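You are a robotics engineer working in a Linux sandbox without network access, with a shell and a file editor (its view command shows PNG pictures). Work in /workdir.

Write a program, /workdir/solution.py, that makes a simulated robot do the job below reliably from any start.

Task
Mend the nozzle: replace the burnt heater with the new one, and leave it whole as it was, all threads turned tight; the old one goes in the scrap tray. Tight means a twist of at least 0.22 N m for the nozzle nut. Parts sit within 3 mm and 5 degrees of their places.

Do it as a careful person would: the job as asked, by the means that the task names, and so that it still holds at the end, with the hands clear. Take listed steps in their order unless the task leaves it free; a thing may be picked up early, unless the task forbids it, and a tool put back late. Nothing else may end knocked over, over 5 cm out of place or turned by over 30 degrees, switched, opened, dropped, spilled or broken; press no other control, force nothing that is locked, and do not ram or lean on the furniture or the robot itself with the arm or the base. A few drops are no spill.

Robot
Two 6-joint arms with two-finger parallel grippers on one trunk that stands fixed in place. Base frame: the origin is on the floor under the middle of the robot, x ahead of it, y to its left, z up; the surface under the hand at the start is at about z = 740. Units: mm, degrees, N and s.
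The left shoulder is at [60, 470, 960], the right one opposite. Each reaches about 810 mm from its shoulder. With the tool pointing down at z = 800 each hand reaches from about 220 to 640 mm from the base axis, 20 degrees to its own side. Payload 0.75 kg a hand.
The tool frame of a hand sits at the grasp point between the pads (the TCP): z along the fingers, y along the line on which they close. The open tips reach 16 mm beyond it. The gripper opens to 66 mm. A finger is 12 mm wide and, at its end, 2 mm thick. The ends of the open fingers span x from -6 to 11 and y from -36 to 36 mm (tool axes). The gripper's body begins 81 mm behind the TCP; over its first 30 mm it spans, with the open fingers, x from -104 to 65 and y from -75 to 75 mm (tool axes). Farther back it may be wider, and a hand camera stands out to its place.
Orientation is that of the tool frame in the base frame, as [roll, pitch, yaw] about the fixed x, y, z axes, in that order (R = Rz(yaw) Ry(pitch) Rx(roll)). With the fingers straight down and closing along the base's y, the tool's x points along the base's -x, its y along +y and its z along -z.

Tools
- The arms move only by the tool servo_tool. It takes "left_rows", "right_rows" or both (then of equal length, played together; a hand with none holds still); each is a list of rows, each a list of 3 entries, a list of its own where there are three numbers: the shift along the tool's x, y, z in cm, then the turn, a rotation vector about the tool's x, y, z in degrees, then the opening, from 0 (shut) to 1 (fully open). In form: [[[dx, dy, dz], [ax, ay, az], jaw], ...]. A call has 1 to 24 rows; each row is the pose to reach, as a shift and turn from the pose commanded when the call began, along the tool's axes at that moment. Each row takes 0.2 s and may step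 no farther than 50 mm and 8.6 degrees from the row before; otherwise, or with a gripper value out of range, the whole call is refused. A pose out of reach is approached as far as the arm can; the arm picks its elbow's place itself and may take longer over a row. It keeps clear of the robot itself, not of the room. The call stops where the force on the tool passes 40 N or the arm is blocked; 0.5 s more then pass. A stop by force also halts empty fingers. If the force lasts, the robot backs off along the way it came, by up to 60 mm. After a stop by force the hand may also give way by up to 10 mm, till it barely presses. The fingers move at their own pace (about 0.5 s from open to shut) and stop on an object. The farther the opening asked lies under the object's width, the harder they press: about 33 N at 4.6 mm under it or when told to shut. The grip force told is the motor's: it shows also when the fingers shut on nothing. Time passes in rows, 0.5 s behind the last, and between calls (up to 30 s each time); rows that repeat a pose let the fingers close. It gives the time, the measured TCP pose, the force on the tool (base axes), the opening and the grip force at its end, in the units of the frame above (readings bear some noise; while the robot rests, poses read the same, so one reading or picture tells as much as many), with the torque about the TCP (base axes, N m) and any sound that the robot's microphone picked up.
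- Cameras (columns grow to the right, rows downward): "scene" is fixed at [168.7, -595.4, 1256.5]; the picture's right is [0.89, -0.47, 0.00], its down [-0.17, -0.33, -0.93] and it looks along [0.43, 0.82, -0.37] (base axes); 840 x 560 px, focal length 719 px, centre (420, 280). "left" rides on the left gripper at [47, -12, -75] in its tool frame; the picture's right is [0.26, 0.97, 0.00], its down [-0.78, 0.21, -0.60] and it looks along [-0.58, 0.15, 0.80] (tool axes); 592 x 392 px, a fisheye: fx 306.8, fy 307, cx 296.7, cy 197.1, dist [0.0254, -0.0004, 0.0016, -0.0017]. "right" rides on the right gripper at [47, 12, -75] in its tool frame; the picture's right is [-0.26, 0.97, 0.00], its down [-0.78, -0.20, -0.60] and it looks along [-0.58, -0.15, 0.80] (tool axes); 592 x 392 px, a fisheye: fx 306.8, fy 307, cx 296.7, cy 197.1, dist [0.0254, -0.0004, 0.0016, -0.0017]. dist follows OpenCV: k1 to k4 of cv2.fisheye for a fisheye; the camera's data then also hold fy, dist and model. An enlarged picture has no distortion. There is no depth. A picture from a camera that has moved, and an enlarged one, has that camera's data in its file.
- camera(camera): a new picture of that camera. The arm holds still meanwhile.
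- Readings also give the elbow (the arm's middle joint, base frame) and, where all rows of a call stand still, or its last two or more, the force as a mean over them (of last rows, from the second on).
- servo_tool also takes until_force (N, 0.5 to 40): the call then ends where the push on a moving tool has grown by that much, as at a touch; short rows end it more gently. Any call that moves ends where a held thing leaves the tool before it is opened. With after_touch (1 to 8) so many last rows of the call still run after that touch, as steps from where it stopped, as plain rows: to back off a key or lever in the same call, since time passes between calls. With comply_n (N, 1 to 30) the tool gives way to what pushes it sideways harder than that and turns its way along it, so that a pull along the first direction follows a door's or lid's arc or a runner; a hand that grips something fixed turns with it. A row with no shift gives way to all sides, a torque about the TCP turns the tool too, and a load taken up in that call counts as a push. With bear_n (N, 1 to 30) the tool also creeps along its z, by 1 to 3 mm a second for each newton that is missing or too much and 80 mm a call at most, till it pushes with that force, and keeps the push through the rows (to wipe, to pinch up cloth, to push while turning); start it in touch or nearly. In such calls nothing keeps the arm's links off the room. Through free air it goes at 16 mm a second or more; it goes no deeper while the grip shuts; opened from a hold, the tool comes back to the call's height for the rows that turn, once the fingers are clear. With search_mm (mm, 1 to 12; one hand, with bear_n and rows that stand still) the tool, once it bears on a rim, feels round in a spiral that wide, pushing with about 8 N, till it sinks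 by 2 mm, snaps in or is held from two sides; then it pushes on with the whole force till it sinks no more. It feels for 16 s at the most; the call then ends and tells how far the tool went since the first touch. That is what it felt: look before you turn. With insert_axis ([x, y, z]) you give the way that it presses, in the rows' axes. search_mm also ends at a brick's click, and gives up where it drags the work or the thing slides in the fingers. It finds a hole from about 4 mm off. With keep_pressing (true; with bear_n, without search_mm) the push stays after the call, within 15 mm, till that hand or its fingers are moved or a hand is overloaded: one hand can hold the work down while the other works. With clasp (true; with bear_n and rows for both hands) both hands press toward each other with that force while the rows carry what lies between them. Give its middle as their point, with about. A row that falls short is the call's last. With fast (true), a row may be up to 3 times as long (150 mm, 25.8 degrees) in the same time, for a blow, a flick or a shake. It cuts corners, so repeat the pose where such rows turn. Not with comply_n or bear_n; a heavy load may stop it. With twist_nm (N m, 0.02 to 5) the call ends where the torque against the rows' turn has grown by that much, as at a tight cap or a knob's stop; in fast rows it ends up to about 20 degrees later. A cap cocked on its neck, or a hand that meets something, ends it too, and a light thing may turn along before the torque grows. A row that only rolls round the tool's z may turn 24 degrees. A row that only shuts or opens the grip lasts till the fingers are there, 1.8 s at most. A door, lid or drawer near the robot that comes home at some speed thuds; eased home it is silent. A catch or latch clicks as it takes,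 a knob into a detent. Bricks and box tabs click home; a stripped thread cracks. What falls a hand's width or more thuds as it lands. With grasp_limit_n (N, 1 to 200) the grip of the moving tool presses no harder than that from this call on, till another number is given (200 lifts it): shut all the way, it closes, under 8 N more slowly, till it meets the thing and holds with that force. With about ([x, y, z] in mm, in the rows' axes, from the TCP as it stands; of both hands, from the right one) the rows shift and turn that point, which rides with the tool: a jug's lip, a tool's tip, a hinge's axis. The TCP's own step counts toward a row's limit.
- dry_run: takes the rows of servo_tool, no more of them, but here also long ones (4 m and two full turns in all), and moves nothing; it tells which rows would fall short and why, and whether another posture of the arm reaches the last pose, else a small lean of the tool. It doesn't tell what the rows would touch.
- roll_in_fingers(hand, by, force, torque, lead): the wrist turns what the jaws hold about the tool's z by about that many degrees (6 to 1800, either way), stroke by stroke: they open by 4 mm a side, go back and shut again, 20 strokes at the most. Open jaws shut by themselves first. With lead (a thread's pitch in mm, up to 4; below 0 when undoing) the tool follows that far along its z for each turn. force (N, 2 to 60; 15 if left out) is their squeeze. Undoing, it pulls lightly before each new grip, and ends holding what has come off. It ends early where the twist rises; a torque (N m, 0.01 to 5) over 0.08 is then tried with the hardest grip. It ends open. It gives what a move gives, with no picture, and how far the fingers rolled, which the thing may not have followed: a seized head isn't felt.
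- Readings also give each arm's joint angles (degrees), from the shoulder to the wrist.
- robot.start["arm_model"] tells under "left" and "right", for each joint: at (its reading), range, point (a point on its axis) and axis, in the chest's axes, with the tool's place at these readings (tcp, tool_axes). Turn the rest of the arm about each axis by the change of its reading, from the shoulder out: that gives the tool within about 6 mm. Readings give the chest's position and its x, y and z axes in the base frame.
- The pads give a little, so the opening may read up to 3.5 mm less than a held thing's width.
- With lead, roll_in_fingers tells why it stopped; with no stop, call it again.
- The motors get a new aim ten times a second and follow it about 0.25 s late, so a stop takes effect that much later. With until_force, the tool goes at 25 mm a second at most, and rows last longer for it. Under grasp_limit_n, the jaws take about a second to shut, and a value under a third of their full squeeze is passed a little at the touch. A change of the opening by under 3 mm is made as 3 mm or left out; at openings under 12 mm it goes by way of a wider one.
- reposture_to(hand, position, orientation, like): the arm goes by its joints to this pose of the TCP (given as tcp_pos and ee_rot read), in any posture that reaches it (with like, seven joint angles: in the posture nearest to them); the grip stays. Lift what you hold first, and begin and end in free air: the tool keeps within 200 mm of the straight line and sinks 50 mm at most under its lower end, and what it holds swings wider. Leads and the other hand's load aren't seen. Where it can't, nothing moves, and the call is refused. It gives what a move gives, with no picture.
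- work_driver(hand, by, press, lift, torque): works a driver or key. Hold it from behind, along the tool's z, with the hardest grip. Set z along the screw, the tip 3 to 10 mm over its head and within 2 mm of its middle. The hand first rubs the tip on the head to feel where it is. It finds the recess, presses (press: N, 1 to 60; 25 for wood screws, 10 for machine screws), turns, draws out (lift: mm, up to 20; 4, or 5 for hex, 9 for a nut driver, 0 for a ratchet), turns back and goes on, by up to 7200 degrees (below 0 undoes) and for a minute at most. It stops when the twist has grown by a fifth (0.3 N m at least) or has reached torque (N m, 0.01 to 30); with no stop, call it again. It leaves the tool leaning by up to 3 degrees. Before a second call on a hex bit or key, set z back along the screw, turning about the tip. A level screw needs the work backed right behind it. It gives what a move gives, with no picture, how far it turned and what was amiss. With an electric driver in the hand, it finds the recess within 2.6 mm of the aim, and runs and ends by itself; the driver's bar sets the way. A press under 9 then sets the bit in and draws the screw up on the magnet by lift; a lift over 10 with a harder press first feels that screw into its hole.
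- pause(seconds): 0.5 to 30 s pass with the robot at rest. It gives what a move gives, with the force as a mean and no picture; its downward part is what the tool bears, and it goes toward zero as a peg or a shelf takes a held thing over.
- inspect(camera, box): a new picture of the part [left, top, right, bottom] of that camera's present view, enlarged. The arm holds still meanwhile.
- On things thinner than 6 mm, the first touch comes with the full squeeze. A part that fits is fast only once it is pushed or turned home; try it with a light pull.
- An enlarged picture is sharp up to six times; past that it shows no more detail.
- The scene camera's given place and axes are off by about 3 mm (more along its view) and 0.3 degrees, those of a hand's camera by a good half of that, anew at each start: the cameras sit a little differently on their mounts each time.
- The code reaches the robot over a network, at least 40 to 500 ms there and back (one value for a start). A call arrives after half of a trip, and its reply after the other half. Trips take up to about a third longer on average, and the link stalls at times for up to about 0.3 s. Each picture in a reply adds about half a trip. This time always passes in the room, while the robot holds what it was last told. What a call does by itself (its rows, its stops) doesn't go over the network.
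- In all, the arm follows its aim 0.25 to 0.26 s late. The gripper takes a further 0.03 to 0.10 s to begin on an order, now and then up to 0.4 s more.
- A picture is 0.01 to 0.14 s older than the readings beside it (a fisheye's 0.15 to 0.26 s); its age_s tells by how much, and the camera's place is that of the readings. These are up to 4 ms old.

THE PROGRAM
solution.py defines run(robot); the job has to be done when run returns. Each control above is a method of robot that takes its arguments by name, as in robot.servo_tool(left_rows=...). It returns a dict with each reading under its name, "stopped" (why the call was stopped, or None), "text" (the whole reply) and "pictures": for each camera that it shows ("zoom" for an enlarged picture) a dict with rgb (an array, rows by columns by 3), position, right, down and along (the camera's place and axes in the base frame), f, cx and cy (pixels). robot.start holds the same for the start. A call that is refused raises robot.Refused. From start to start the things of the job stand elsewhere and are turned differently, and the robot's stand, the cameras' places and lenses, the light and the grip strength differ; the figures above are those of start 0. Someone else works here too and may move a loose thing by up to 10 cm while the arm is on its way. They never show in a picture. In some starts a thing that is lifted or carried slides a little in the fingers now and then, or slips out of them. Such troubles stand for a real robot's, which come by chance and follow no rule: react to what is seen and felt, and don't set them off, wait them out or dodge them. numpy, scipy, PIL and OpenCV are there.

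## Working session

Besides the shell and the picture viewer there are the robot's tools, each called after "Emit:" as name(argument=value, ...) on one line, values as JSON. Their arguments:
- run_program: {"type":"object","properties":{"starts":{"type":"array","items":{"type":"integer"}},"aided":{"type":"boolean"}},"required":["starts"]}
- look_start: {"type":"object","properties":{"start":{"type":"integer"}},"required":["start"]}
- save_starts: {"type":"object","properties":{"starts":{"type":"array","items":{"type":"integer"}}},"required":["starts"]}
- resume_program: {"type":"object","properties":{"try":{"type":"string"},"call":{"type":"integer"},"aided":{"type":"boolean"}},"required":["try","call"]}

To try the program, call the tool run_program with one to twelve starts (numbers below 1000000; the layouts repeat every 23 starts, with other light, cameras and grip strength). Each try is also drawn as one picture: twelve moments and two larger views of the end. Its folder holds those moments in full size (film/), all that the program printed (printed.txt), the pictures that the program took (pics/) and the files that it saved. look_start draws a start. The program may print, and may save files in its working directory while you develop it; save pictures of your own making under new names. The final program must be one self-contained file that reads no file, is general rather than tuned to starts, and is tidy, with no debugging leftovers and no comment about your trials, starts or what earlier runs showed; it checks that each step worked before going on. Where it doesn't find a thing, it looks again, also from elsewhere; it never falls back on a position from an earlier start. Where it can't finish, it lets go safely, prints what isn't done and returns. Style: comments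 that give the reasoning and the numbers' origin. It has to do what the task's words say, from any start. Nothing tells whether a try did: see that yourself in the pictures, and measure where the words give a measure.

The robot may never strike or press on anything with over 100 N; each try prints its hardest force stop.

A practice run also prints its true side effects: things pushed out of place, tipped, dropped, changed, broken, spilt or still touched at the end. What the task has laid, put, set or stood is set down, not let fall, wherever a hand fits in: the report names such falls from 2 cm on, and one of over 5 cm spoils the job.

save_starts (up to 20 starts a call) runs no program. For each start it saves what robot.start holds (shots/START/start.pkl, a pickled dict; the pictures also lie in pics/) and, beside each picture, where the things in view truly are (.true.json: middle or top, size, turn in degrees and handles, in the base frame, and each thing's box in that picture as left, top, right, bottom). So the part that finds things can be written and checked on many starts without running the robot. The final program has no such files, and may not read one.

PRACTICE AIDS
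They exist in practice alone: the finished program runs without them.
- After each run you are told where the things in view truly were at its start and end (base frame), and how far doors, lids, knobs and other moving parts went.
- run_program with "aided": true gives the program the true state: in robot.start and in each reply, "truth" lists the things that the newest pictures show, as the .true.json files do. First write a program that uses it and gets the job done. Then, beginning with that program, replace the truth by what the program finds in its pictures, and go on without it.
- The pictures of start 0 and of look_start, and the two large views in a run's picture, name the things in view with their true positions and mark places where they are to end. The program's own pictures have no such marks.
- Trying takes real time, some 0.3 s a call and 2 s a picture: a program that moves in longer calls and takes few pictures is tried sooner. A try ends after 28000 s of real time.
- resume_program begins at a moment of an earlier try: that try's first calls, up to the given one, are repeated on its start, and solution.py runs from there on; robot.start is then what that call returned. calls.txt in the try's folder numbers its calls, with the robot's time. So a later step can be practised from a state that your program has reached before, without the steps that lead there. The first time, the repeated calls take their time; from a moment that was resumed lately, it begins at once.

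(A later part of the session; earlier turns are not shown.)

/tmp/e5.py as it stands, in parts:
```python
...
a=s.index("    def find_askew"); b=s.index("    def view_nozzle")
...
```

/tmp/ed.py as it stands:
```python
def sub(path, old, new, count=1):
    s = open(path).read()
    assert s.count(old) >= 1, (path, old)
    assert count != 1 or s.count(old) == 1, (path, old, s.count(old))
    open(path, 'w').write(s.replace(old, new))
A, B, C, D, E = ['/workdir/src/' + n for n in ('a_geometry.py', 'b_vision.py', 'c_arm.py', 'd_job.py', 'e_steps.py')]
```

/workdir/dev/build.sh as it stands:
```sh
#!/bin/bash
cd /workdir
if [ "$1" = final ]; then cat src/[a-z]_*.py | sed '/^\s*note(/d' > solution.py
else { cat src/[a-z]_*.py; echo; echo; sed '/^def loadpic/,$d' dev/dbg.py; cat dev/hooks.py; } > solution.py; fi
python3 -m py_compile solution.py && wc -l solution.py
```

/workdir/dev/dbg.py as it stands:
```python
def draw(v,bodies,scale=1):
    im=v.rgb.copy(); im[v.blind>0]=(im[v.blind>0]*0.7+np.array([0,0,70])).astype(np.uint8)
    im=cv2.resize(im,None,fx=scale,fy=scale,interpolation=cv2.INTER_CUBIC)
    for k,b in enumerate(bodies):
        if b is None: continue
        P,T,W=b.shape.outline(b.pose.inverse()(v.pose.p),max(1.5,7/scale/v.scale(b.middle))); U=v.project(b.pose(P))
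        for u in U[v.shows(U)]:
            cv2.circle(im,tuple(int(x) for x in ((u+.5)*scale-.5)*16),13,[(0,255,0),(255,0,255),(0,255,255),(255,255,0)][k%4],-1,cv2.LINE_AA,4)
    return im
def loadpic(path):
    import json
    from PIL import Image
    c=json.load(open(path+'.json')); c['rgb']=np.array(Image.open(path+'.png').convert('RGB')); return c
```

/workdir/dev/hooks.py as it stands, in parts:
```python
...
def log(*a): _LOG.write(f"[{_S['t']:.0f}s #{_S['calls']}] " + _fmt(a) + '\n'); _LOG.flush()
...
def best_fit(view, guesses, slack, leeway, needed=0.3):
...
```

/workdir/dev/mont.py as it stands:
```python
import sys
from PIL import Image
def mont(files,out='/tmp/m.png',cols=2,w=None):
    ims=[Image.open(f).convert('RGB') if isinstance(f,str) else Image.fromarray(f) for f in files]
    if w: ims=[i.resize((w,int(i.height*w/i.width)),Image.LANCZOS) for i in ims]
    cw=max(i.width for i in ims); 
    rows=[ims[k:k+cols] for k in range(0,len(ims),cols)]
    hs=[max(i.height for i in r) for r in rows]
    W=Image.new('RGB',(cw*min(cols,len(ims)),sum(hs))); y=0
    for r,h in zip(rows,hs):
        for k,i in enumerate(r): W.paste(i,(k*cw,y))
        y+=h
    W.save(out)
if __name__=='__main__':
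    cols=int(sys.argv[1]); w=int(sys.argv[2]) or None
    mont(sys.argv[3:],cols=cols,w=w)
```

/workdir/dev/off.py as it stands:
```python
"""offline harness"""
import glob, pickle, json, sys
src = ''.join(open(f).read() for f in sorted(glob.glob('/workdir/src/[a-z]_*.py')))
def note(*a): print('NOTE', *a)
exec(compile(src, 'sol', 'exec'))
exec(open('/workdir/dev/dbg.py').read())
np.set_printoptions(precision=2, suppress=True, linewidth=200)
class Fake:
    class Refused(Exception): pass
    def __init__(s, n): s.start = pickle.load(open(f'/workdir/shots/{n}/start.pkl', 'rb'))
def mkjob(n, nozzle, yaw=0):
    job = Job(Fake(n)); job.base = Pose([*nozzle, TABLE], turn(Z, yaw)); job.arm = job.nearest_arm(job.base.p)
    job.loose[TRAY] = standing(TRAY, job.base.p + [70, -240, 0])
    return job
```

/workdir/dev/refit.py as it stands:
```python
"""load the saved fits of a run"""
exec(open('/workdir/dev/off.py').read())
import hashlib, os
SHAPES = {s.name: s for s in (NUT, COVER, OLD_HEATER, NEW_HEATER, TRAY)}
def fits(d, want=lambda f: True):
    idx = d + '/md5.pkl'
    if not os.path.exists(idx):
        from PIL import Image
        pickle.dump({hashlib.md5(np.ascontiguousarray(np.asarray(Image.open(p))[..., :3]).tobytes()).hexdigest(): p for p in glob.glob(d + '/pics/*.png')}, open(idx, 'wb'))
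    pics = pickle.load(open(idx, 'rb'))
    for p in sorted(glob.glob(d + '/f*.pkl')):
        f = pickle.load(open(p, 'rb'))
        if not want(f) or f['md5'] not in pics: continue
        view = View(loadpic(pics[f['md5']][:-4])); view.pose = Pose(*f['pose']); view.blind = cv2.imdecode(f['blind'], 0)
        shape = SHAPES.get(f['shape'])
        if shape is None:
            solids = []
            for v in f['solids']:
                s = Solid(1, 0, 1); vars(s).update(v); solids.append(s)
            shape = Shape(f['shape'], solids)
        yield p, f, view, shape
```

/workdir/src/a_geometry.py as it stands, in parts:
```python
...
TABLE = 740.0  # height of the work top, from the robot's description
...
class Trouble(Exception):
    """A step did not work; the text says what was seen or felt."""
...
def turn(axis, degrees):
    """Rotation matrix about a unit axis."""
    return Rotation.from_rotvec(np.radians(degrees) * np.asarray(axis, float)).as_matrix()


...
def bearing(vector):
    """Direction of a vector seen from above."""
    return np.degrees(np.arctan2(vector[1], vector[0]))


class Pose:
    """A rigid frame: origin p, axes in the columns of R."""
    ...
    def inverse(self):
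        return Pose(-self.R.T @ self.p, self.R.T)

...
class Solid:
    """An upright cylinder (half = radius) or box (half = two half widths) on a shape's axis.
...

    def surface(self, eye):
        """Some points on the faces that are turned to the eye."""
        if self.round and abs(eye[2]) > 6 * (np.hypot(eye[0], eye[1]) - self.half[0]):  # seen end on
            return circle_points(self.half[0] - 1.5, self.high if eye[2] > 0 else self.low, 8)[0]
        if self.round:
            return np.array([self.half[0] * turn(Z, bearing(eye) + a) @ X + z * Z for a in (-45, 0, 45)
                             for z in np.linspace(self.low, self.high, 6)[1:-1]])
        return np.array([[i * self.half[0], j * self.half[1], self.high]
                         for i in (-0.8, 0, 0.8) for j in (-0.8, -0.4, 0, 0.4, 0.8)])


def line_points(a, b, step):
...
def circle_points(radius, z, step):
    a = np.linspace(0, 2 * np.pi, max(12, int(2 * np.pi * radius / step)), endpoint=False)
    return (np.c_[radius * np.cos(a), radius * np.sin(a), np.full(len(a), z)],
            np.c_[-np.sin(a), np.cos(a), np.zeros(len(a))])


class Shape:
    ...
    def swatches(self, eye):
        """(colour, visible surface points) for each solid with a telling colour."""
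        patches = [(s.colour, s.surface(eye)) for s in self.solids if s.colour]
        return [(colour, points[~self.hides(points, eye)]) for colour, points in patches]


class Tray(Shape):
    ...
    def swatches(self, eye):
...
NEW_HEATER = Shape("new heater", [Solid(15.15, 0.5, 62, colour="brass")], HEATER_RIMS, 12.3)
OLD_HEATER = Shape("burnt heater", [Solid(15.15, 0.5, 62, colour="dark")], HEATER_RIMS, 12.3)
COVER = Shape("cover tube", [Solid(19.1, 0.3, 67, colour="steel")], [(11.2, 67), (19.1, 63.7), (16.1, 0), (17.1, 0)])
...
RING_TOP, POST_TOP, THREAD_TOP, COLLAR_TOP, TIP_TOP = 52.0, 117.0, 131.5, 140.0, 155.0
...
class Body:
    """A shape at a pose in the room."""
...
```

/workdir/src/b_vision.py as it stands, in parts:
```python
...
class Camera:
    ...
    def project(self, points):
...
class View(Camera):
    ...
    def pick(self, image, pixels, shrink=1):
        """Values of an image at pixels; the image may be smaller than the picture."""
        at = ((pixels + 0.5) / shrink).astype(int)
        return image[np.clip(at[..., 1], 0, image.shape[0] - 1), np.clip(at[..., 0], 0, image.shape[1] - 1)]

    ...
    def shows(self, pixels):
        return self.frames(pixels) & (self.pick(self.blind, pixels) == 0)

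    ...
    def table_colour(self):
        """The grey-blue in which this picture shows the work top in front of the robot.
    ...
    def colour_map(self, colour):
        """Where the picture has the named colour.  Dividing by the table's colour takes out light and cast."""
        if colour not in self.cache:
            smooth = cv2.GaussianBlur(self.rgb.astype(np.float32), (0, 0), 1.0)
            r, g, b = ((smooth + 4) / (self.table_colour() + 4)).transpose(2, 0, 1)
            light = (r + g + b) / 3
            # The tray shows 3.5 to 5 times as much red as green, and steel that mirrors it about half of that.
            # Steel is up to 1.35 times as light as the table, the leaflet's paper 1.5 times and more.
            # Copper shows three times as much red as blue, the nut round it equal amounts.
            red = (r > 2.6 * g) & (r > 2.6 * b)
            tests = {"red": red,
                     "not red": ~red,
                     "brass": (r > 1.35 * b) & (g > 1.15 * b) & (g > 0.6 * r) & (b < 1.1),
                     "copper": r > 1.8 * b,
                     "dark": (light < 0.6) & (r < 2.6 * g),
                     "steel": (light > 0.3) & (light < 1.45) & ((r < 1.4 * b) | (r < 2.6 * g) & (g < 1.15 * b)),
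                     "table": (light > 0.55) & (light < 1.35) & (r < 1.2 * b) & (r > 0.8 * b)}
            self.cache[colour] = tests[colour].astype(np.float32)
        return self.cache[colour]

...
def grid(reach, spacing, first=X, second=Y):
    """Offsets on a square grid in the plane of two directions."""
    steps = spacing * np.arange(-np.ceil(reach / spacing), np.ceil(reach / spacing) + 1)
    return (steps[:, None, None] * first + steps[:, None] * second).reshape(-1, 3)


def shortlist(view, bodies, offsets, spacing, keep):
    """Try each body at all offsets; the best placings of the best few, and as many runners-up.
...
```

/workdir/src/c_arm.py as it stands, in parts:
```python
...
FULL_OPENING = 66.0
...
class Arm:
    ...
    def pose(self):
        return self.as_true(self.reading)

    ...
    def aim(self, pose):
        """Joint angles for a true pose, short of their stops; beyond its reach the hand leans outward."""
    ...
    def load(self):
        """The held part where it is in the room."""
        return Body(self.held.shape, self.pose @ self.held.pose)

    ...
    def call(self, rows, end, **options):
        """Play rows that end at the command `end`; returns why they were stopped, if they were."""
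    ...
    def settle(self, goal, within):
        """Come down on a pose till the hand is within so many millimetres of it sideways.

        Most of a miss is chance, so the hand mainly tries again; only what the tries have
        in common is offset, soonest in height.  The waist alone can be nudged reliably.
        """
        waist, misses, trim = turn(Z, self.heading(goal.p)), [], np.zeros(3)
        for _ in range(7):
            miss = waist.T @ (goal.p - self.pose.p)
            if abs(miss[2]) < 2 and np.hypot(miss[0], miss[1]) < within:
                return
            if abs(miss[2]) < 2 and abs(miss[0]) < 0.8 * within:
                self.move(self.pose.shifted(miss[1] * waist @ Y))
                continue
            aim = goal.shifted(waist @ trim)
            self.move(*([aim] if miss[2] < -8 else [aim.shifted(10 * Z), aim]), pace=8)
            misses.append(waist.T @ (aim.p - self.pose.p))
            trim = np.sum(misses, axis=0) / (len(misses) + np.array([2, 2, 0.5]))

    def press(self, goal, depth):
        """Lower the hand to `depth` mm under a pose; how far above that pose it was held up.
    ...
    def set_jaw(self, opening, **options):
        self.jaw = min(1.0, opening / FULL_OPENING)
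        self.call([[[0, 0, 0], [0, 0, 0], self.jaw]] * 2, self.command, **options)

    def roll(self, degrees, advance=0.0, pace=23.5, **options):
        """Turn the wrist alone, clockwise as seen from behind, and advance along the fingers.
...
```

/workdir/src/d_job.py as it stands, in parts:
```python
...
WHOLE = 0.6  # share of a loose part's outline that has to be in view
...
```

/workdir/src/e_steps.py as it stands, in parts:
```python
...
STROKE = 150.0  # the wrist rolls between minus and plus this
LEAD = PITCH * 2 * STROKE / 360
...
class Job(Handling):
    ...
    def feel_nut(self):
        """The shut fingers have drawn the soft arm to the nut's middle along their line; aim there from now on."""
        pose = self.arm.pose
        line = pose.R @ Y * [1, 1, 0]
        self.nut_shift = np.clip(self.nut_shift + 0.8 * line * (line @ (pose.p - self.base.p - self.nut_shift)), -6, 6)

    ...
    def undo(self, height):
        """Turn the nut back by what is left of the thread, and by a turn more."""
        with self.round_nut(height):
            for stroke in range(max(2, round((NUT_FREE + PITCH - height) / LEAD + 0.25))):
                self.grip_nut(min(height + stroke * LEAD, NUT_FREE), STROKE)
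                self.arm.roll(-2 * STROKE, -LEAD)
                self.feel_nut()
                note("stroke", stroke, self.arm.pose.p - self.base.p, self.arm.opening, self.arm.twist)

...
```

```bash
cd /workdir; grep -n "askew" runs/030_start247/log.txt | head; python3 dev/mont.py 2 700 runs/030_start247/f247.jpg runs/030_start247/f246.jpg; for s in 245 250; do echo == $s; grep -n "STOPPED" runs/030_start$s/log.txt | cut -c1-200; done
```

```text
451:[1162s #457] fit f247 find_askew<locate cover tube 0.29 [ 485.41 -115.35  882.07] axis [-33.06  44.07] share 0.59
452:[1162s #457] NOTE askew cover tube 0.29
== 245
775:[2098s #710] STOPPED stopped in row 15 (left hand): the force on the tool passed its limit at 45 N (the readings are from after the stop); the commanded pose is now the measured one ['left_ft_forc
== 250
981:[2597s #991] STOPPED stopped in row 12 (left hand): the force on the tool passed its limit at 42 N (the readings are from after the stop); the commanded pose is now the measured one ['left_ft_forc
```

View /tmp/m.png

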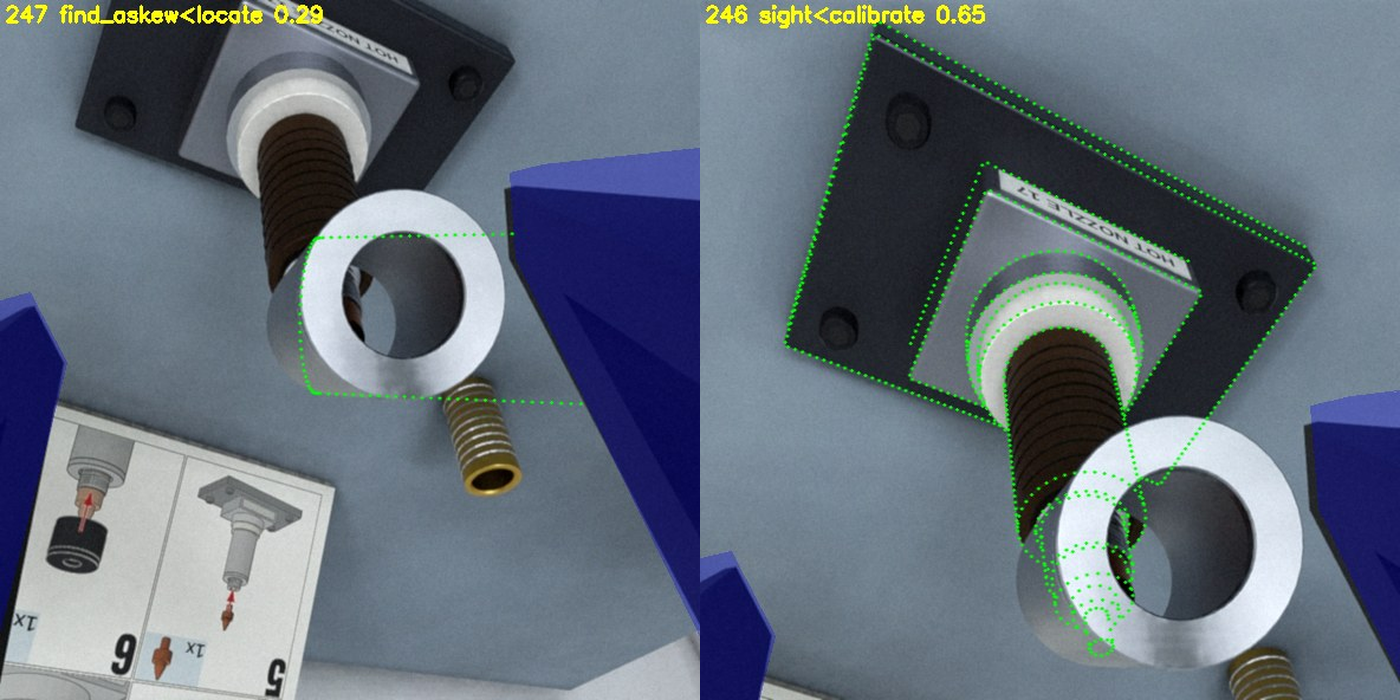

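```bash
cd /workdir; cat > /tmp/t20.py <<'EOF'
exec(open('/workdir/dev/refit.py').read())
import collections
from multiprocessing import Pool
def work(d):
    out = []
    try:
        for p, f, view, shape in fits(d, lambda f: f['shape'] in ('burnt heater', 'nozzle nut', 'cover tube') and f['result'][2] > 0.5):
            body = Body(shape, Pose(*f['result'][:2]))
            eye = body.pose.inverse()(view.pose.p)
            s = shape.solids[0]
            end = abs(eye[2]) > 6 * (np.hypot(eye[0], eye[1]) - s.half[0])
            pts = shape.swatches(eye)[0][1]
            px = view.project(body.pose(pts)); px = px[view.shows(px)]
            if len(px) < 4: continue
            smooth = cv2.GaussianBlur(view.rgb.astype(np.float32), (0, 0), 1.0)
            c = view.pick((smooth + 4) / (view.table_colour() + 4), px)
            out.append((shape.name, bool(end), f['who'], p, c))
    except Exception as e: print(d, e)
    return out
ds = sorted(glob.glob('/workdir/runs/029_*') + glob.glob('/workdir/runs/030_*') + glob.glob('/workdir/runs/026_*'))
with Pool(6) as P: res = sum(P.map(work, ds), [])
pickle.dump(res, open('/tmp/cols.pkl', 'wb'))
g = collections.defaultdict(list)
for n, end, who, p, c in res: g[n, end].append(c)
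for k, v in g.items():
    rb = np.array([np.percentile(c[:, 0] / c[:, 2], 40) for c in v]); li = np.array([np.percentile(c.mean(1), 60) for c in v])
    print(k, len(v), 'r/b(40%)', np.percentile(rb, [0, 1, 5, 50, 95, 100]), 'light(60%)', np.percentile(li, [0, 5, 50, 95, 99, 100]))
EOF
nproc; time python3 /tmp/t20.py
```

```text
2
('nozzle nut', False) 628 r/b(40%) [0.78 0.82 0.85 0.91 1.   1.16] light(60%) [0.11 0.22 0.29 0.41 0.61 0.77]
('nozzle nut', True) 43 r/b(40%) [0.84 0.84 0.85 0.99 1.01 1.02] light(60%) [0.16 0.17 0.29 0.35 0.39 0.41]
('cover tube', False) 419 r/b(40%) [0.85 0.86 0.88 0.93 1.1  1.23] light(60%) [0.26 0.49 0.7  1.01 1.13 1.44]
('burnt heater', False) 458 r/b(40%) [0.94 0.96 0.98 1.73 3.29 3.86] light(60%) [0.1  0.15 0.25 0.35 0.45 0.58]
('burnt heater', True) 16 r/b(40%) [1.95 1.98 2.08 2.35 2.5  2.59] light(60%) [0.12 0.13 0.19 0.34 0.35 0.35]
('cover tube', True) 23 r/b(40%) [0.91 0.91 0.91 1.06 1.09 1.1 ] light(60%) [0.45 0.51 0.88 1.18 1.69 1.83]
real	1m22.906s
user	2m23.743s
sys	0m5.654s
```

```bash
cd /workdir; python3 - <<'EOF'
import pickle, numpy as np
res = pickle.load(open('/tmp/cols.pkl', 'rb'))
rows = [(np.percentile(c[:,0]/c[:,2], 40), np.percentile(c.mean(1), 60), who, p) for n, end, who, p, c in res if n == 'burnt heater']
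rows.sort()
for r in rows[:70]: print('%.2f %.2f' % r[:2], r[2], r[3][14:])
print(np.histogram([r[0] for r in rows], np.arange(0.9, 2.5, 0.1)))
EOF
```

```text
0.94 0.31 sight<examine 030_start250/f658.pkl
0.95 0.31 sight<examine 030_start250/f354.pkl
0.95 0.31 sight<search 030_start250/f654.pkl
0.95 0.30 sight<examine 030_start250/f598.pkl
0.96 0.33 sight<examine 030_start250/f532.pkl
0.96 0.32 sight<examine 030_start250/f597.pkl
0.96 0.31 sight<examine 030_start250/f434.pkl
0.96 0.30 sight<examine 030_start250/f651.pkl
0.97 0.32 sight<examine 030_start250/f824.pkl
0.97 0.32 sight<examine 030_start250/f560.pkl
0.97 0.29 sight<examine 030_start250/f561.pkl
0.97 0.31 sight<examine 030_start250/f391.pkl
0.97 0.26 sight<search 030_start242/f532.pkl
0.97 0.26 sight<search 030_start250/f520.pkl
0.97 0.28 sight<search 030_start250/f459.pkl
0.97 0.33 sight<examine 030_start250/f627.pkl
0.97 0.33 sight<examine 030_start250/f820.pkl
0.97 0.30 sight<examine 030_start250/f775.pkl
0.97 0.32 sight<examine 030_start250/f629.pkl
0.97 0.35 sight<examine 030_start250/f777.pkl
0.98 0.32 sight<search 030_start250/f531.pkl
0.98 0.32 sight<examine 030_start250/f365.pkl
0.98 0.35 sight<search 030_start250/f776.pkl
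0.98 0.33 sight<examine 030_start250/f375.pkl
0.98 0.30 sight<search 030_start250/f553.pkl
0.98 0.29 sight<examine 030_start246/f126.pkl
0.98 0.31 sight<examine 030_start250/f655.pkl
0.98 0.32 sight<examine 030_start250/f685.pkl
0.98 0.29 sight<search 030_start250/f414.pkl
0.98 0.32 sight<search 030_start250/f608.pkl
0.98 0.34 sight<examine 030_start250/f674.pkl
0.98 0.34 sight<examine 030_start250/f456.pkl
0.98 0.28 sight<examine 030_start242/f528.pkl
0.98 0.32 sight<examine 030_start250/f687.pkl
0.98 0.29 sight<search 030_start250/f753.pkl
0.98 0.33 sight<examine 030_start250/f559.pkl
0.98 0.32 sight<search 030_start250/f571.pkl
0.98 0.32 sight<search 030_start250/f641.pkl
0.98 0.35 sight<examine 030_start252/f400.pkl
0.98 0.26 sight<search 030_start250/f487.pkl
0.98 0.29 sight<search 030_start250/f852.pkl
0.98 0.30 sight<search 030_start250/f430.pkl
0.98 0.33 sight<examine 030_start250/f377.pkl
0.98 0.33 sight<search 030_start250/f601.pkl
0.98 0.29 sight<search 030_start250/f509.pkl
0.99 0.32 sight<search 030_start250/f716.pkl
0.99 0.30 sight<search 030_start250/f638.pkl
0.99 0.33 sight<examine 030_start250/f499.pkl
0.99 0.35 sight<examine 030_start250/f779.pkl
0.99 0.29 sight<search 030_start250/f334.pkl
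0.99 0.28 sight<search 030_start250/f786.pkl
0.99 0.32 sight<examine 030_start250/f540.pkl
0.99 0.33 sight<examine 030_start250/f458.pkl
0.99 0.31 sight<examine 030_start250/f596.pkl
0.99 0.30 sight<search 030_start250/f782.pkl
0.99 0.33 sight<examine 030_start250/f587.pkl
0.99 0.32 sight<search 030_start250/f422.pkl
0.99 0.31 sight<examine 030_start250/f787.pkl
0.99 0.27 sight<search 030_start250/f388.pkl
0.99 0.34 sight<examine 030_start250/f703.pkl
0.99 0.31 sight<search 030_start250/f453.pkl
0.99 0.34 sight<examine 030_start250/f669.pkl
0.99 0.33 sight<examine 030_start250/f345.pkl
0.99 0.26 sight<search 030_start250/f807.pkl
0.99 0.27 sight<search 030_start250/f731.pkl
0.99 0.33 sight<examine 030_start250/f501.pkl
0.99 0.32 sight<examine 030_start250/f747.pkl
0.99 0.30 sight<search 030_start250/f383.pkl
0.99 0.31 sight<search 030_start250/f724.pkl
0.99 0.31 sight<search 030_start250/f645.pkl
(array([110,  29,   2,   0,   4,   7,  27,  42,  18,  19,  15,  18,  33,
        20,  41]), array([0.9, 1. , 1.1, 1.2, 1.3, 1.4, 1.5, 1.6, 1.7, 1.8, 1.9, 2. , 2.1,
       2.2, 2.3, 2.4]))
```

```bash
cd /workdir; python3 - <<'EOF'
import pickle, numpy as np, collections
res = pickle.load(open('/tmp/cols.pkl', 'rb'))
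rows = [(np.percentile(c[:,0]/c[:,2], 40), np.percentile(c.mean(1), 60), who, p) for n, end, who, p, c in res if n == 'burnt heater']
rows.sort()
print(collections.Counter(r[3].split('/')[3] for r in rows if r[0] < 1.25))
for r in rows:
    if r[0] < 1.5 and 'start250' not in r[3]: print('%.2f %.2f' % r[:2], r[2], r[3][14:])
EOF
python3 dev/mont.py 3 460 runs/030_start246/f126.jpg runs/030_start252/f400.jpg runs/030_start242/f528.jpg
```

```text
Counter({'030_start250': 121, '030_start242': 6, '030_start243': 6, '030_start251': 3, '030_start246': 2, '030_start252': 2, '026_start185': 1})
0.97 0.26 sight<search 030_start242/f532.pkl
0.98 0.29 sight<examine 030_start246/f126.pkl
0.98 0.28 sight<examine 030_start242/f528.pkl
0.98 0.35 sight<examine 030_start252/f400.pkl
0.99 0.28 sight<examine 030_start242/f533.pkl
0.99 0.31 sight<search 030_start243/f053.pkl
0.99 0.31 sight<search 030_start252/f404.pkl
1.00 0.34 sight<examine 030_start242/f508.pkl
1.00 0.32 sight<search 030_start242/f515.pkl
1.00 0.28 sight<search 030_start243/f056.pkl
1.01 0.32 sight<examine 030_start251/f138.pkl
1.01 0.30 sight<examine 030_start243/f046.pkl
1.01 0.28 sight<search 030_start242/f507.pkl
1.02 0.32 sight<examine 030_start243/f057.pkl
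1.02 0.30 sight<search 030_start246/f125.pkl
1.02 0.30 sight<examine 030_start243/f054.pkl
1.02 0.28 sight<search 030_start243/f045.pkl
1.03 0.31 sight<search 026_start185/f066.pkl
1.10 0.50 sight<search 030_start251/f116.pkl
1.11 0.44 sight<search 030_start251/f124.pkl
1.31 0.38 sight<examine 030_start252/f410.pkl
1.36 0.24 sight<examine 030_start243/f070.pkl
1.38 0.47 sight<examine 030_start243/f067.pkl
1.40 0.40 sight<examine 030_start242/f543.pkl
1.40 0.45 fit_load<measure_load 030_start241/f058.pkl
1.41 0.35 sight<examine 030_start252/f409.pkl
1.44 0.29 sight<examine 030_start251/f146.pkl
1.45 0.34 sight<examine 030_start251/f151.pkl
1.46 0.49 fit_load<measure_load 030_start241/f059.pkl
1.47 0.22 sight<examine 030_start252/f413.pkl
1.49 0.15 fit_load<measure_load 029_start233/f031.pkl
```

View /tmp/m.png

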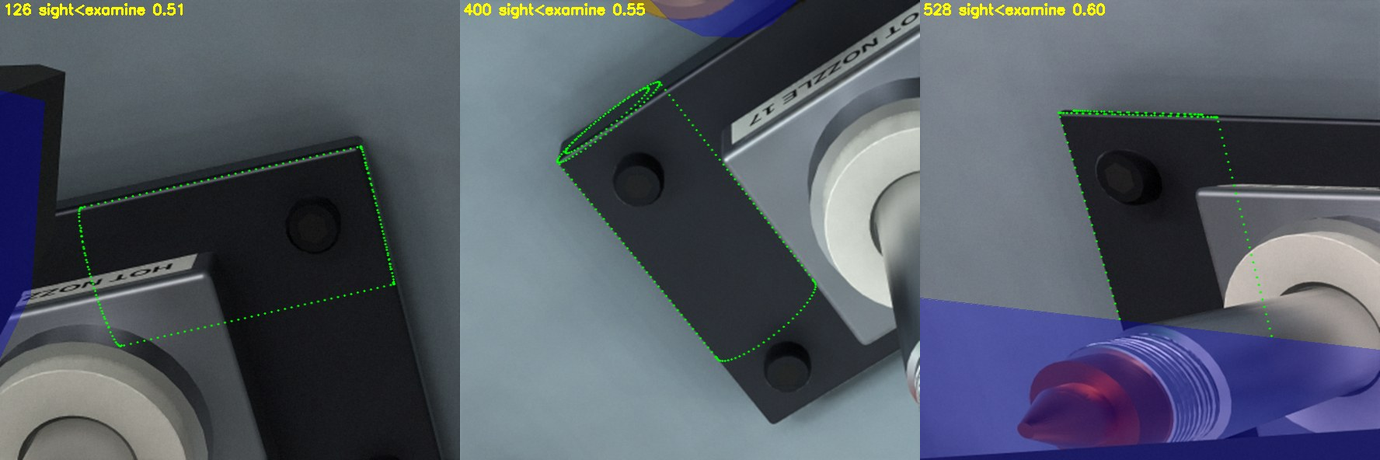

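```bash
cd /workdir; sed -n 755,778p runs/030_start245/log.txt | cut -c1-190; echo; grep -n "STOPPED" runs/030_start251/log.txt runs/030_start246/log.txt | cut -c1-150
```

```text
[2040s #691] chart 59 cells 2185
[2044s #692]   follow stand_off<chart 11 at [ 354.99 -225.52 1041.66] miss [-1.42  0.14 -1.66] way [ 1  1 -1  1  1  1] lag [ 0.19 -0.31 -0.28 -0.02  0.08 -0.06]
[2044s #693] chart 60 cells 3181
[2049s #694]   follow rest<use 11 at [ 202.69 -206.13 1079.86] miss [-0.15  2.27  0.24] way [ 1 -1  1 -1 -1  0] lag [ 0.6  -1.72  0.12 -0.12 -0.25  0.11]
[2055s #696]   follow stand_off<chart 17 at [ 342.16  391.73 1040.13] miss [-0.04  0.17 -0.13] way [ 1  1  1 -1  1  1] lag [ 0.24 -0.01 -0.07 -0.13  0.36  0.04]
[2055s #697] chart 61 cells 3622
[2059s #698]   follow stand_off<chart 11 at [ 354.96  226.91 1039.93] miss [-0.47 -1.26  0.07] way [-1  1 -1 -1  1  0] lag [-0.32 -0.08 -0.92  0.04  0.55 -0.11]
[2059s #699] chart 62 cells 3861
[2062s #700]   follow travel<stand_off 3 at [ 331.97  235.22 1041.33] miss [ 0.18 -0.31 -1.33] way [-1 -1  1  0 -1  0] lag [-0.19 -2.13  0.17  0.05 -0.28 -0.02]
[2062s #701] chart 63 cells 3843
[2066s #702]   follow stand_off<chart 11 at [ 302.82   81.45 1040.93] miss [ 1.73  0.28 -0.93] way [-1  1 -1  1  1  0] lag [-0.05  0.5  -1.89  0.07  0.93  0.07]
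[2066s #703] chart 64 cells 3765
[2066s #703] NOTE bring nozzle nut left tilt 90.00 from [454.95 152.91 767.91] [-0.98 -0.   -0.2 ] to [352.31 195.65 757.05] [0.87 0.5  0.  ]
[2077s #705]   follow take<take 30 at [440.06 182.49 846.63] miss [-0.57 -1.1  -0.46] way [ 1  1  1 -1 -1  1] lag [-0.01 -0.24  0.28 -0.11 -0.4   0.26]
[2077s #706] fit f464 sight<examine nozzle nut 0.52 [464.65 125.18 757.95] axis [-53.43   0.18] share 1.00
[2077s #706] fit f465 examine<confirm nozzle nut 0.45 [441.5  125.1  748.67] axis [53.26 -0.02] share 1.00
[2083s #707]   follow take<take 6 at [431.97 147.22 807.83] miss [ 0.73 -0.79  0.07] way [-1  1  1  1 -1 -1] lag [-0.32 -0.13  0.06  1.22 -0.5  -1.21]
[2083s #708] fit f466 sight<examine nozzle nut 0.48 [461.85 131.86 764.29] axis [-46.     0.31] share 1.00
[2083s #708] fit f467 examine<confirm nozzle nut 0.41 [432.53 133.42 757.65] axis [47.14  0.42] share 1.00
[2095s #709]   follow settle<take 19 at [448.07 140.52 775.63] miss [ -7.67   1.59 -17.75] way [-1  1  1  1  1 -1] lag [ 0.22  1.68  0.13 -0.89 -0.41  0.03]
[2098s #710] STOPPED stopped in row 15 (left hand): the force on the tool passed its limit at 45 N (the readings are from after the stop); the commanded pose is now the measured one ['left_f
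[2098s #710] NOTE TROUBLE the left arm did not get there (stopped in row 15 (left hand): the force on the tool passed its limit at 45 N (the readings are from after the stop); the commanded 
[2109s #713]   follow stand_off<chart 36 at [ 331.87  235.12 1041.73] miss [ 0.19 -0.17 -1.73] way [ 1 -1 -1 -1  1  1] lag [ 0.11 -1.84 -0.9  -0.07  0.46  0.14]
[2109s #714] chart 65 cells 1253

runs/030_start251/log.txt:169:[497s #181] STOPPED stopped in row 1 (left hand): the force on the tool passed its limit at 48 N (the readings are from 
runs/030_start246/log.txt:104:[278s #114] STOPPED stopped in row 6 (left hand): the force on the tool passed its limit at 40 N (the readings are from 
```

```bash
cd /workdir; python3 - <<'EOF'
import glob, numpy as np, collections
g = collections.defaultdict(list)
for f in glob.glob('runs/02[3-9]_*/lag.txt') + glob.glob('runs/030_*/lag.txt'):
    for l in open(f):
        w = l.split()
        if w[0].startswith('settle<'): g[w[0]].append((float(w[-1]), f.split('/')[1], w[2]))
for k, v in g.items():
    v.sort(); z = np.array([a[0] for a in v])
    print(k, len(v), np.percentile(z, [0.5, 2, 50, 98, 100]).round(1)); print('   ', v[:14])
EOF
sed -n 160,170p runs/030_start251/log.txt | cut -c1-170; sed -n 92,105p runs/030_start246/log.txt | cut -c1-170
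```

```text
settle<round_nut 110 [-2.7 -2.5 -0.3  4.   4.4]
    [(-2.825, '025_start186', '-'), (-2.625, '025_start186', '-'), (-2.516, '029_start232', '-'), (-2.495, '026_start186', '-'), (-2.425, '029_start233', '-'), (-2.34, '030_start247', '-'), (-2.268, '029_start232', '-'), (-2.267, '029_start238', '-'), (-2.204, '025_start186', '-'), (-1.98, '030_start245', '-'), (-1.972, '025_start192', '-'), (-1.947, '025_start169', '-'), (-1.853, '030_start246', '-'), (-1.822, '025_start178', '-')]
settle<grip_nut 1054 [-3.9 -2.6  0.5  6.7 10. ]
    [(-13.167, '030_start246', '-'), (-11.32, '030_start246', '-'), (-6.982, '030_start246', '-'), (-6.816, '030_start246', '-'), (-4.1, '030_start246', '-'), (-3.925, '029_start240', '-'), (-3.769, '030_start246', '-'), (-3.484, '025_start170', '-'), (-3.472, '029_start240', '-'), (-3.408, '025_start192', '-'), (-3.178, '025_start178', '-'), (-3.16, '025_start192', '-'), (-3.117, '025_start171', '-'), (-2.978, '029_start233', '-')]
settle<take 614 [-6.7 -2.2  0.   2.3  4.4]
    [(-17.746, '030_start245', '-'), (-7.425, '030_start250', '-'), (-7.055, '030_start250', '-'), (-6.699, '030_start250', '-'), (-6.608, '030_start250', '-'), (-5.435, '030_start250', '-'), (-4.412, '030_start250', '-'), (-2.99, '030_start246', '-'), (-2.704, '025_start186', '-'), (-2.479, '030_start246', '-'), (-2.407, '030_start250', '-'), (-2.219, '026_start174', '-'), (-2.167, '030_start245', '-'), (-2.161, '025_start186', '-')]
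settle<thread_on 877 [-1.1 -0.   2.2  5.9  8.3]
    [(-3.356, '028_start20', 'new_heater'), (-2.373, '026_start180', 'nozzle_nut'), (-1.819, '025_start168', 'nozzle_nut'), (-1.343, '025_start192', 'new_heater'), (-1.189, '026_start185', 'new_heater'), (-1.024, '025_start178', 'nozzle_nut'), (-0.795, '029_start235', 'new_heater'), (-0.662, '026_start177', 'nozzle_nut'), (-0.299, '028_start20', 'nozzle_nut'), (-0.274, '029_start237', 'nozzle_nut'), (-0.168, '026_start186', 'nozzle_nut'), (-0.158, '026_start177', 'new_heater'), (-0.138, '026_start191', 'nozzle_nut'), (-0.092, '025_start178', 'nozzle_nut')]
[477s #173] fit f049 sight<examine nozzle nut 0.55 [349.86 203.1  748.31] axis [-5.73 54.75] share 1.00
[477s #173] fit f050 examine<confirm nozzle nut 0.35 [347.56 227.47 755.74] axis [ -1.56 -56.37] share 1.00
[488s #174]   follow settle<take 21 at [349.69 224.93 762.26] miss [-0.28 -2.86 -1.22] way [-1  1 -1  1 -1 -1] lag [-0.78  0.03 -0.78  0.39 -0.69 -0.61]
[489s #175]   follow settle<take 1 at [349.39 224.93 762.36] miss [ 0.23 -2.66 -0.1 ] way [-1  0  1 -1 -1  1] lag [-0.57  0.09  0.02 -0.04 -0.28 -0.08]
[490s #176]   follow settle<take 1 at [349.29 225.03 762.36] miss [ 0.14 -2.67  0.  ] way [-1  0  1 -1 -1  1] lag [-0.59  0.09  0.19 -0.86 -0.39  0.52]
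[492s #177]   follow settle<take 1 at [349.19 225.13 762.36] miss [ 0.14 -2.69  0.  ] way [-1  0  1 -1 -1  1] lag [-0.56  0.12  0.13 -0.56 -0.3   0.25]
[493s #178]   follow settle<take 1 at [349.19 225.13 762.36] miss [ 0.   -2.69  0.  ] way [-1  0  1 -1 -1  1] lag [-0.62  0.11  0.03  0.23 -0.38 -0.56]
[495s #179]   follow settle<take 1 at [349.29 225.23 762.36] miss [-0.01 -2.83  0.  ] way [-1  0  1 -1 -1  1] lag [-0.6   0.11  0.2  -0.81 -0.35  0.55]
[496s #180]   follow settle<take 1 at [349.19 225.23 762.36] miss [ 0.08 -2.76  0.  ] way [-1  0  1 -1 -1  1] lag [-0.61  0.1   0.21 -0.91 -0.4   0.56]
[497s #181] STOPPED stopped in row 1 (left hand): the force on the tool passed its limit at 48 N (the readings are from after the stop); the commanded pose is now the mea
[497s #181] NOTE TROUBLE the fingers closed to 40 mm and missed the nozzle nut
[238s #104] fit f019 find_on_post<find_upright nozzle nut 0.68 [488.96 198.91 864.42] axis [-0.26  0.31] share 1.00
[238s #104] NOTE on post nozzle nut 124.42
[248s #105]   follow nut_height<take 12 at [488.99 199.64 928.81] miss [ 1.29 -0.32 -1.81] way [-1  1  1  1 -1 -1] lag [-0.12  0.13 -0.45  0.05 -0.05 -0.05]
[248s #106] fit f020 sight<calibrate nozzle 0.78 [485.05 195.17 738.31] axis [0.65 1.42] share 1.00
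[248s #106]   corrected by [1.91 0.31 1.76] [1.55 0.21 0.54] error [1.04 0.16 3.77] [1.71 0.52 5.17]
[248s #107] fit f021 find_on_post<nut_height nozzle nut 0.73 [488.79 199.25 864.99] axis [ 0.03 -0.08] share 1.00
[248s #107] NOTE on post nozzle nut 124.99
[261s #108]   follow settle<round_nut 7 at [490.77 198.98 894.47] miss [-0.57 -0.71 -0.48] way [ 1  1  1 -1 -1  1] lag [ 0.18 -0.53  0.45 -0.4  -0.57  0.27]
[261s #109] fit f022 sight<calibrate nozzle 0.79 [489.88 199.12 739.84] axis [-0.2   0.05] share 1.00
[261s #109]   corrected by [-0.24 -0.29  0.15] [-0.07  0.19 -0.13] error [ 0.8  -0.12  3.92] [1.65 0.71 5.04]
[274s #112]   follow settle<grip_nut 4 at [489.81 197.87 887.22] miss [-0.35  0.74  0.77] way [-1  1  1  1 -1  1] lag [-0.   -0.26 -0.28  0.09  0.32  0.26]
[276s #113] NOTE grip [  1.02  -0.87 146.82] 32.80 [ 0.91 -0.45  0.  ]
[278s #114] STOPPED stopped in row 6 (left hand): the force on the tool passed its limit at 40 N (the readings are from after the stop); the commanded pose is now the mea
[278s #114] NOTE stroke 0 [  5.44  26.77 144.52] 0.00 0.13
```

```bash
cd /workdir; grep -H "held thing" runs/0{1,2}*/log.txt 2>/dev/null | grep STOPPED | cut -c1-150 | head -60; ls runs/027_start214; cat runs/027_start214/printed.txt
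```

```text
runs/012_start10/log.txt:[968s #508] STOPPED stopped in row 20 (left hand): the held thing left the tool; the commanded pose is now the measured one [
runs/012_start5/log.txt:[210s #100] STOPPED stopped in row 1 (left hand): the held thing left the tool; the commanded pose is now the measured one ['l
runs/015_start6/log.txt:[323s #136] STOPPED stopped in row 1 (right hand): the held thing left the tool; the commanded pose is now the measured one ['
runs/016_start11/log.txt:[249s #92] STOPPED stopped in row 14 (left hand): the held thing left the tool; the commanded pose is now the measured one ['
runs/016_start16/log.txt:[333s #153] STOPPED stopped in row 6 (right hand): the held thing left the tool; the commanded pose is now the measured one [
runs/016_start7/log.txt:[469s #196] STOPPED stopped in row 6 (right hand): the held thing left the tool; the commanded pose is now the measured one ['
runs/019_start0/log.txt:[64s #33] STOPPED stopped in row 6 (left hand): the held thing left the tool; the commanded pose is now the measured one ['lef
runs/020_start100/log.txt:[359s #149] STOPPED stopped in row 18 (left hand): the held thing left the tool; the commanded pose is now the measured one 
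runs/020_start110/log.txt:[429s #197] STOPPED stopped in row 6 (left hand): the held thing left the tool; the commanded pose is now the measured one [
runs/021_start121/log.txt:[271s #106] STOPPED stopped in row 17 (left hand): the held thing left the tool; the commanded pose is now the measured one 
runs/022_start163/log.txt:[531s #222] STOPPED stopped in row 7 (right hand): the held thing left the tool; the commanded pose is now the measured one 
runs/022_start166/log.txt:[493s #211] STOPPED stopped in row 10 (left hand): the held thing left the tool; the commanded pose is now the measured one 
runs/022_start168/log.txt:[208s #75] STOPPED stopped in row 6 (right hand): the held thing left the tool; the commanded pose is now the measured one [
runs/022_start168/log.txt:[297s #114] STOPPED stopped in row 7 (right hand): the held thing left the tool; the commanded pose is now the measured one 
runs/022_start168/log.txt:[340s #132] STOPPED stopped in row 8 (right hand): the held thing left the tool; the commanded pose is now the measured one 
runs/022_start168/log.txt:[471s #185] STOPPED stopped in row 9 (right hand): the held thing left the tool; the commanded pose is now the measured one 
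runs/022_start168/log.txt:[563s #223] STOPPED stopped in row 5 (right hand): the held thing left the tool; the commanded pose is now the measured one 
runs/022_start168/log.txt:[606s #241] STOPPED stopped in row 8 (right hand): the held thing left the tool; the commanded pose is now the measured one 
runs/022_start169/log.txt:[354s #152] STOPPED stopped in row 7 (left hand): the held thing left the tool; the commanded pose is now the measured one [
runs/022_start169/log.txt:[663s #353] STOPPED stopped in row 6 (left hand): the held thing left the tool; the commanded pose is now the measured one [
runs/022_start171/log.txt:[478s #186] STOPPED stopped in row 6 (left hand): the held thing left the tool; the commanded pose is now the measured one [
runs/022_start171/log.txt:[599s #238] STOPPED stopped in row 9 (left hand): the held thing left the tool; the commanded pose is now the measured one [
runs/022_start171/log.txt:[1053s #426] STOPPED stopped in row 6 (left hand): the held thing left the tool; the commanded pose is now the measured one 
runs/025_start169/log.txt:[235s #95] STOPPED stopped in row 21 (right hand): the held thing left the tool; the commanded pose is now the measured one 
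runs/025_start170/log.txt:[194s #91] STOPPED stopped in row 1 (left hand): the held thing left the tool; the commanded pose is now the measured one ['
runs/025_start170/log.txt:[391s #183] STOPPED stopped in row 7 (left hand): the held thing left the tool; the commanded pose is now the measured one [
runs/025_start171/log.txt:[1010s #387] STOPPED stopped in row 7 (left hand): the held thing left the tool; the commanded pose is now the measured one 
runs/025_start171/log.txt:[2269s #853] STOPPED stopped in row 7 (left hand): the held thing left the tool; the commanded pose is now the measured one 
runs/025_start191/log.txt:[184s #71] STOPPED stopped in row 9 (right hand): the held thing left the tool; the commanded pose is now the measured one [
runs/026_start173/log.txt:[602s #223] STOPPED stopped in row 9 (left hand): the held thing left the tool; the commanded pose is now the measured one [
runs/026_start174/log.txt:[433s #172] STOPPED stopped in row 7 (right hand): the held thing left the tool; the commanded pose is now the measured one 
runs/026_start180/log.txt:[200s #74] STOPPED stopped in row 16 (left hand): the held thing left the tool; the commanded pose is now the measured one [
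runs/026_start185/log.txt:[695s #229] STOPPED stopped in row 5 (right hand): the held thing left the tool; the commanded pose is now the measured one 
runs/026_start191/log.txt:[748s #252] STOPPED stopped in row 5 (right hand): the held thing left the tool; the commanded pose is now the measured one 
runs/028_start20/log.txt:[799s #263] STOPPED stopped in row 7 (right hand): the held thing left the tool; the commanded pose is now the measured one [
runs/029_start240/log.txt:[408s #170] STOPPED stopped in row 7 (left hand): the held thing left the tool; the commanded pose is now the measured one [
calls.txt
film
film.png
pics
printed.txt
solution.py
Trying again, since the right arm did not get there (stopped in row 17 (right hand): the held thing left the tool; the commanded pose is now the measured one).
Done: the heater is replaced and the nut is tight.
```

```bash
cd /workdir; rm -rf /tmp/src_031; cp -r src /tmp/src_031; python3 - <<'EOF'
exec(open('/tmp/ed.py').read())
# end faces of steel may glare
sub(A, '''    def surface(self, eye):
        """Some points on the faces that are turned to the eye."""
        if self.round and abs(eye[2]) > 6 * (np.hypot(eye[0], eye[1]) - self.half[0]):  # seen end on
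            return circle_points(self.half[0] - 1.5, self.high if eye[2] > 0 else self.low, 8)[0]
        if self.round:
            return np.array([self.half[0] * turn(Z, bearing(eye) + a) @ X + z * Z for a in (-45, 0, 45)
                             for z in np.linspace(self.low, self.high, 6)[1:-1]])
        return np.array([[i * self.half[0], j * self.half[1], self.high]
                         for i in (-0.8, 0, 0.8) for j in (-0.8, -0.4, 0, 0.4, 0.8)])
''', '''    def surface(self, eye):
        """The colour of the faces that are turned to the eye, and some points on them."""
        if self.round and abs(eye[2]) > 6 * (np.hypot(eye[0], eye[1]) - self.half[0]):  # seen end on
            return ("flat steel" if self.colour == "steel" else self.colour,
                    circle_points(self.half[0] - 1.5, self.high if eye[2] > 0 else self.low, 8)[0])
        if self.round:
            return self.colour, np.array([self.half[0] * turn(Z, bearing(eye) + a) @ X + z * Z for a in (-45, 0, 45)
                                          for z in np.linspace(self.low, self.high, 6)[1:-1]])
        return self.colour, np.array([[i * self.half[0], j * self.half[1], self.high]
                                      for i in (-0.8, 0, 0.8) for j in (-0.8, -0.4, 0, 0.4, 0.8)])
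''')
sub(A, '''        patches = [(s.colour, s.surface(eye)) for s in self.solids if s.colour]''',
       '''        patches = [s.surface(eye) for s in self.solids if s.colour]''')
sub(A, '''[Solid(15.15, 0.5, 62, colour="dark")]''', '''[Solid(15.15, 0.5, 62, colour="burnt")]''')
sub(B, '''            # Steel is up to 1.35 times as light as the table, the leaflet's paper 1.5 times and more.
            # Copper shows three times as much red as blue, the nut round it equal amounts.
            red = (r > 2.6 * g) & (r > 2.6 * b)
''', '''            # Round steel is up to 1.35 times as light as the table, the leaflet's paper 1.5 times and more;
            # a flat face can mirror the lamp all over.  Copper shows three times as much red as blue,
            # the burnt heater at least 1.3 times, the black nut and plate equal amounts.
            red, dark = (r > 2.6 * g) & (r > 2.6 * b), (light < 0.6) & (r < 2.6 * g)
            steel = (light > 0.3) & ((r < 1.4 * b) | (r < 2.6 * g) & (g < 1.15 * b))
''')
sub(B, '''                     "dark": (light < 0.6) & (r < 2.6 * g),
                     "steel": (light > 0.3) & (light < 1.45) & ((r < 1.4 * b) | (r < 2.6 * g) & (g < 1.15 * b)),
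''', '''                     "dark": dark,
                     "burnt": dark & (r > 1.15 * b),
                     "steel": steel & (light < 1.45),
                     "flat steel": steel,
''')
sub(C, '''            misses.append(waist.T @ (aim.p - self.pose.p))
''', '''            misses.append(waist.T @ (aim.p - self.pose.p))
            if misses[-1][2] < -9:  # in free air the hand ends at most 4 mm over its aim
                raise Trouble("something is in the way of the hand")
''')
sub(C, '''        self.jaw = min(1.0, opening / FULL_OPENING)
        self.call([[[0, 0, 0], [0, 0, 0], self.jaw]] * 2, self.command, **options)
''', '''        """Four rows last long enough for a gripper that begins half a second late."""
        self.jaw = min(1.0, opening / FULL_OPENING)
        self.call([[[0, 0, 0], [0, 0, 0], self.jaw]] * 4, self.command, **options)
''')
sub(E, '''                self.arm.roll(-2 * STROKE, -LEAD)
                self.feel_nut()
''', '''                stopped = self.arm.roll(-2 * STROKE, -LEAD)
                if stopped:
                    raise Trouble(f"the nut does not turn freely ({stopped})")
                self.feel_nut()
''')
EOF
grep -n "surface(" src/*.py dev/*.py
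cat > /tmp/t21.py <<'EOF'
exec(open('/workdir/dev/refit.py').read())
from PIL import Image
for p, f, view, shape in fits('/workdir/runs/030_start247', lambda f: f['who'].startswith('find_askew')):
    base = np.array([f['guesses'][0][0][0], f['guesses'][0][0][1], TABLE])
    import re
    for l in open('/workdir/runs/030_start247/log.txt'):
        if 'fit f246' in l: print(l)
    nz = [x for x in fits('/workdir/runs/030_start247', lambda f: f['shape'] == 'nozzle')][-1][1]
    base = Pose([*nz['guesses'][0][0][:2], TABLE], nz['guesses'][0][1])
    hung = [Body(shape, Pose(base((COLLAR_TOP + z) * Z), turn(Z, way) @ turn(Y, lean))) for z in (-4, 3, 10) for lean in range(15, 76, 15) for way in range(0, 360, 30)]
    seen, support = best_fit(view, shortlist(view, hung, grid(8, 2), 2, 8), 2, (8, 15), WHOLE)
    print(p, support, seen.pose.p - base.p, seen.pose.axis)
    Image.fromarray(draw(view, [seen])).save('/tmp/m.png')
EOF
python3 /tmp/t21.py
```

```text
src/a_geometry.py:169:    def surface(self, eye):
src/a_geometry.py:223:        patches = [s.surface(eye) for s in self.solids if s.colour]
[1162s #456] fit f246 sight<calibrate nozzle 0.65 [ 494.15 -106.37  740.07] axis [-0.01  0.01] share 1.00

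/workdir/runs/030_start247/f247.pkl 0.6260795611134701 [  0.9    2.74 131.42] [-0.7  -0.27  0.66]
```

View /tmp/m.png

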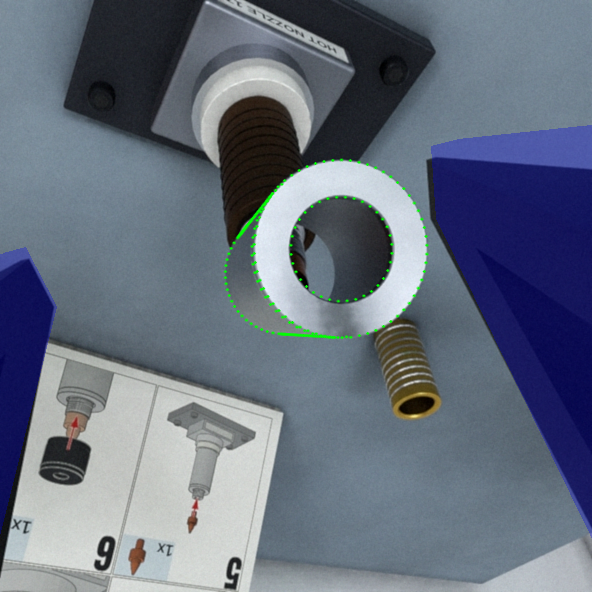

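```bash
cd /workdir; python3 dev/mont.py 3 460 runs/030_start251/f116.jpg runs/030_start251/f124.jpg runs/030_start252/f410.jpg runs/030_start243/f070.jpg runs/030_start243/f067.jpg runs/030_start241/f058.jpg; dev/build.sh final; python3 dev/lint.py
```

```text
1857 solution.py
unused def run
```

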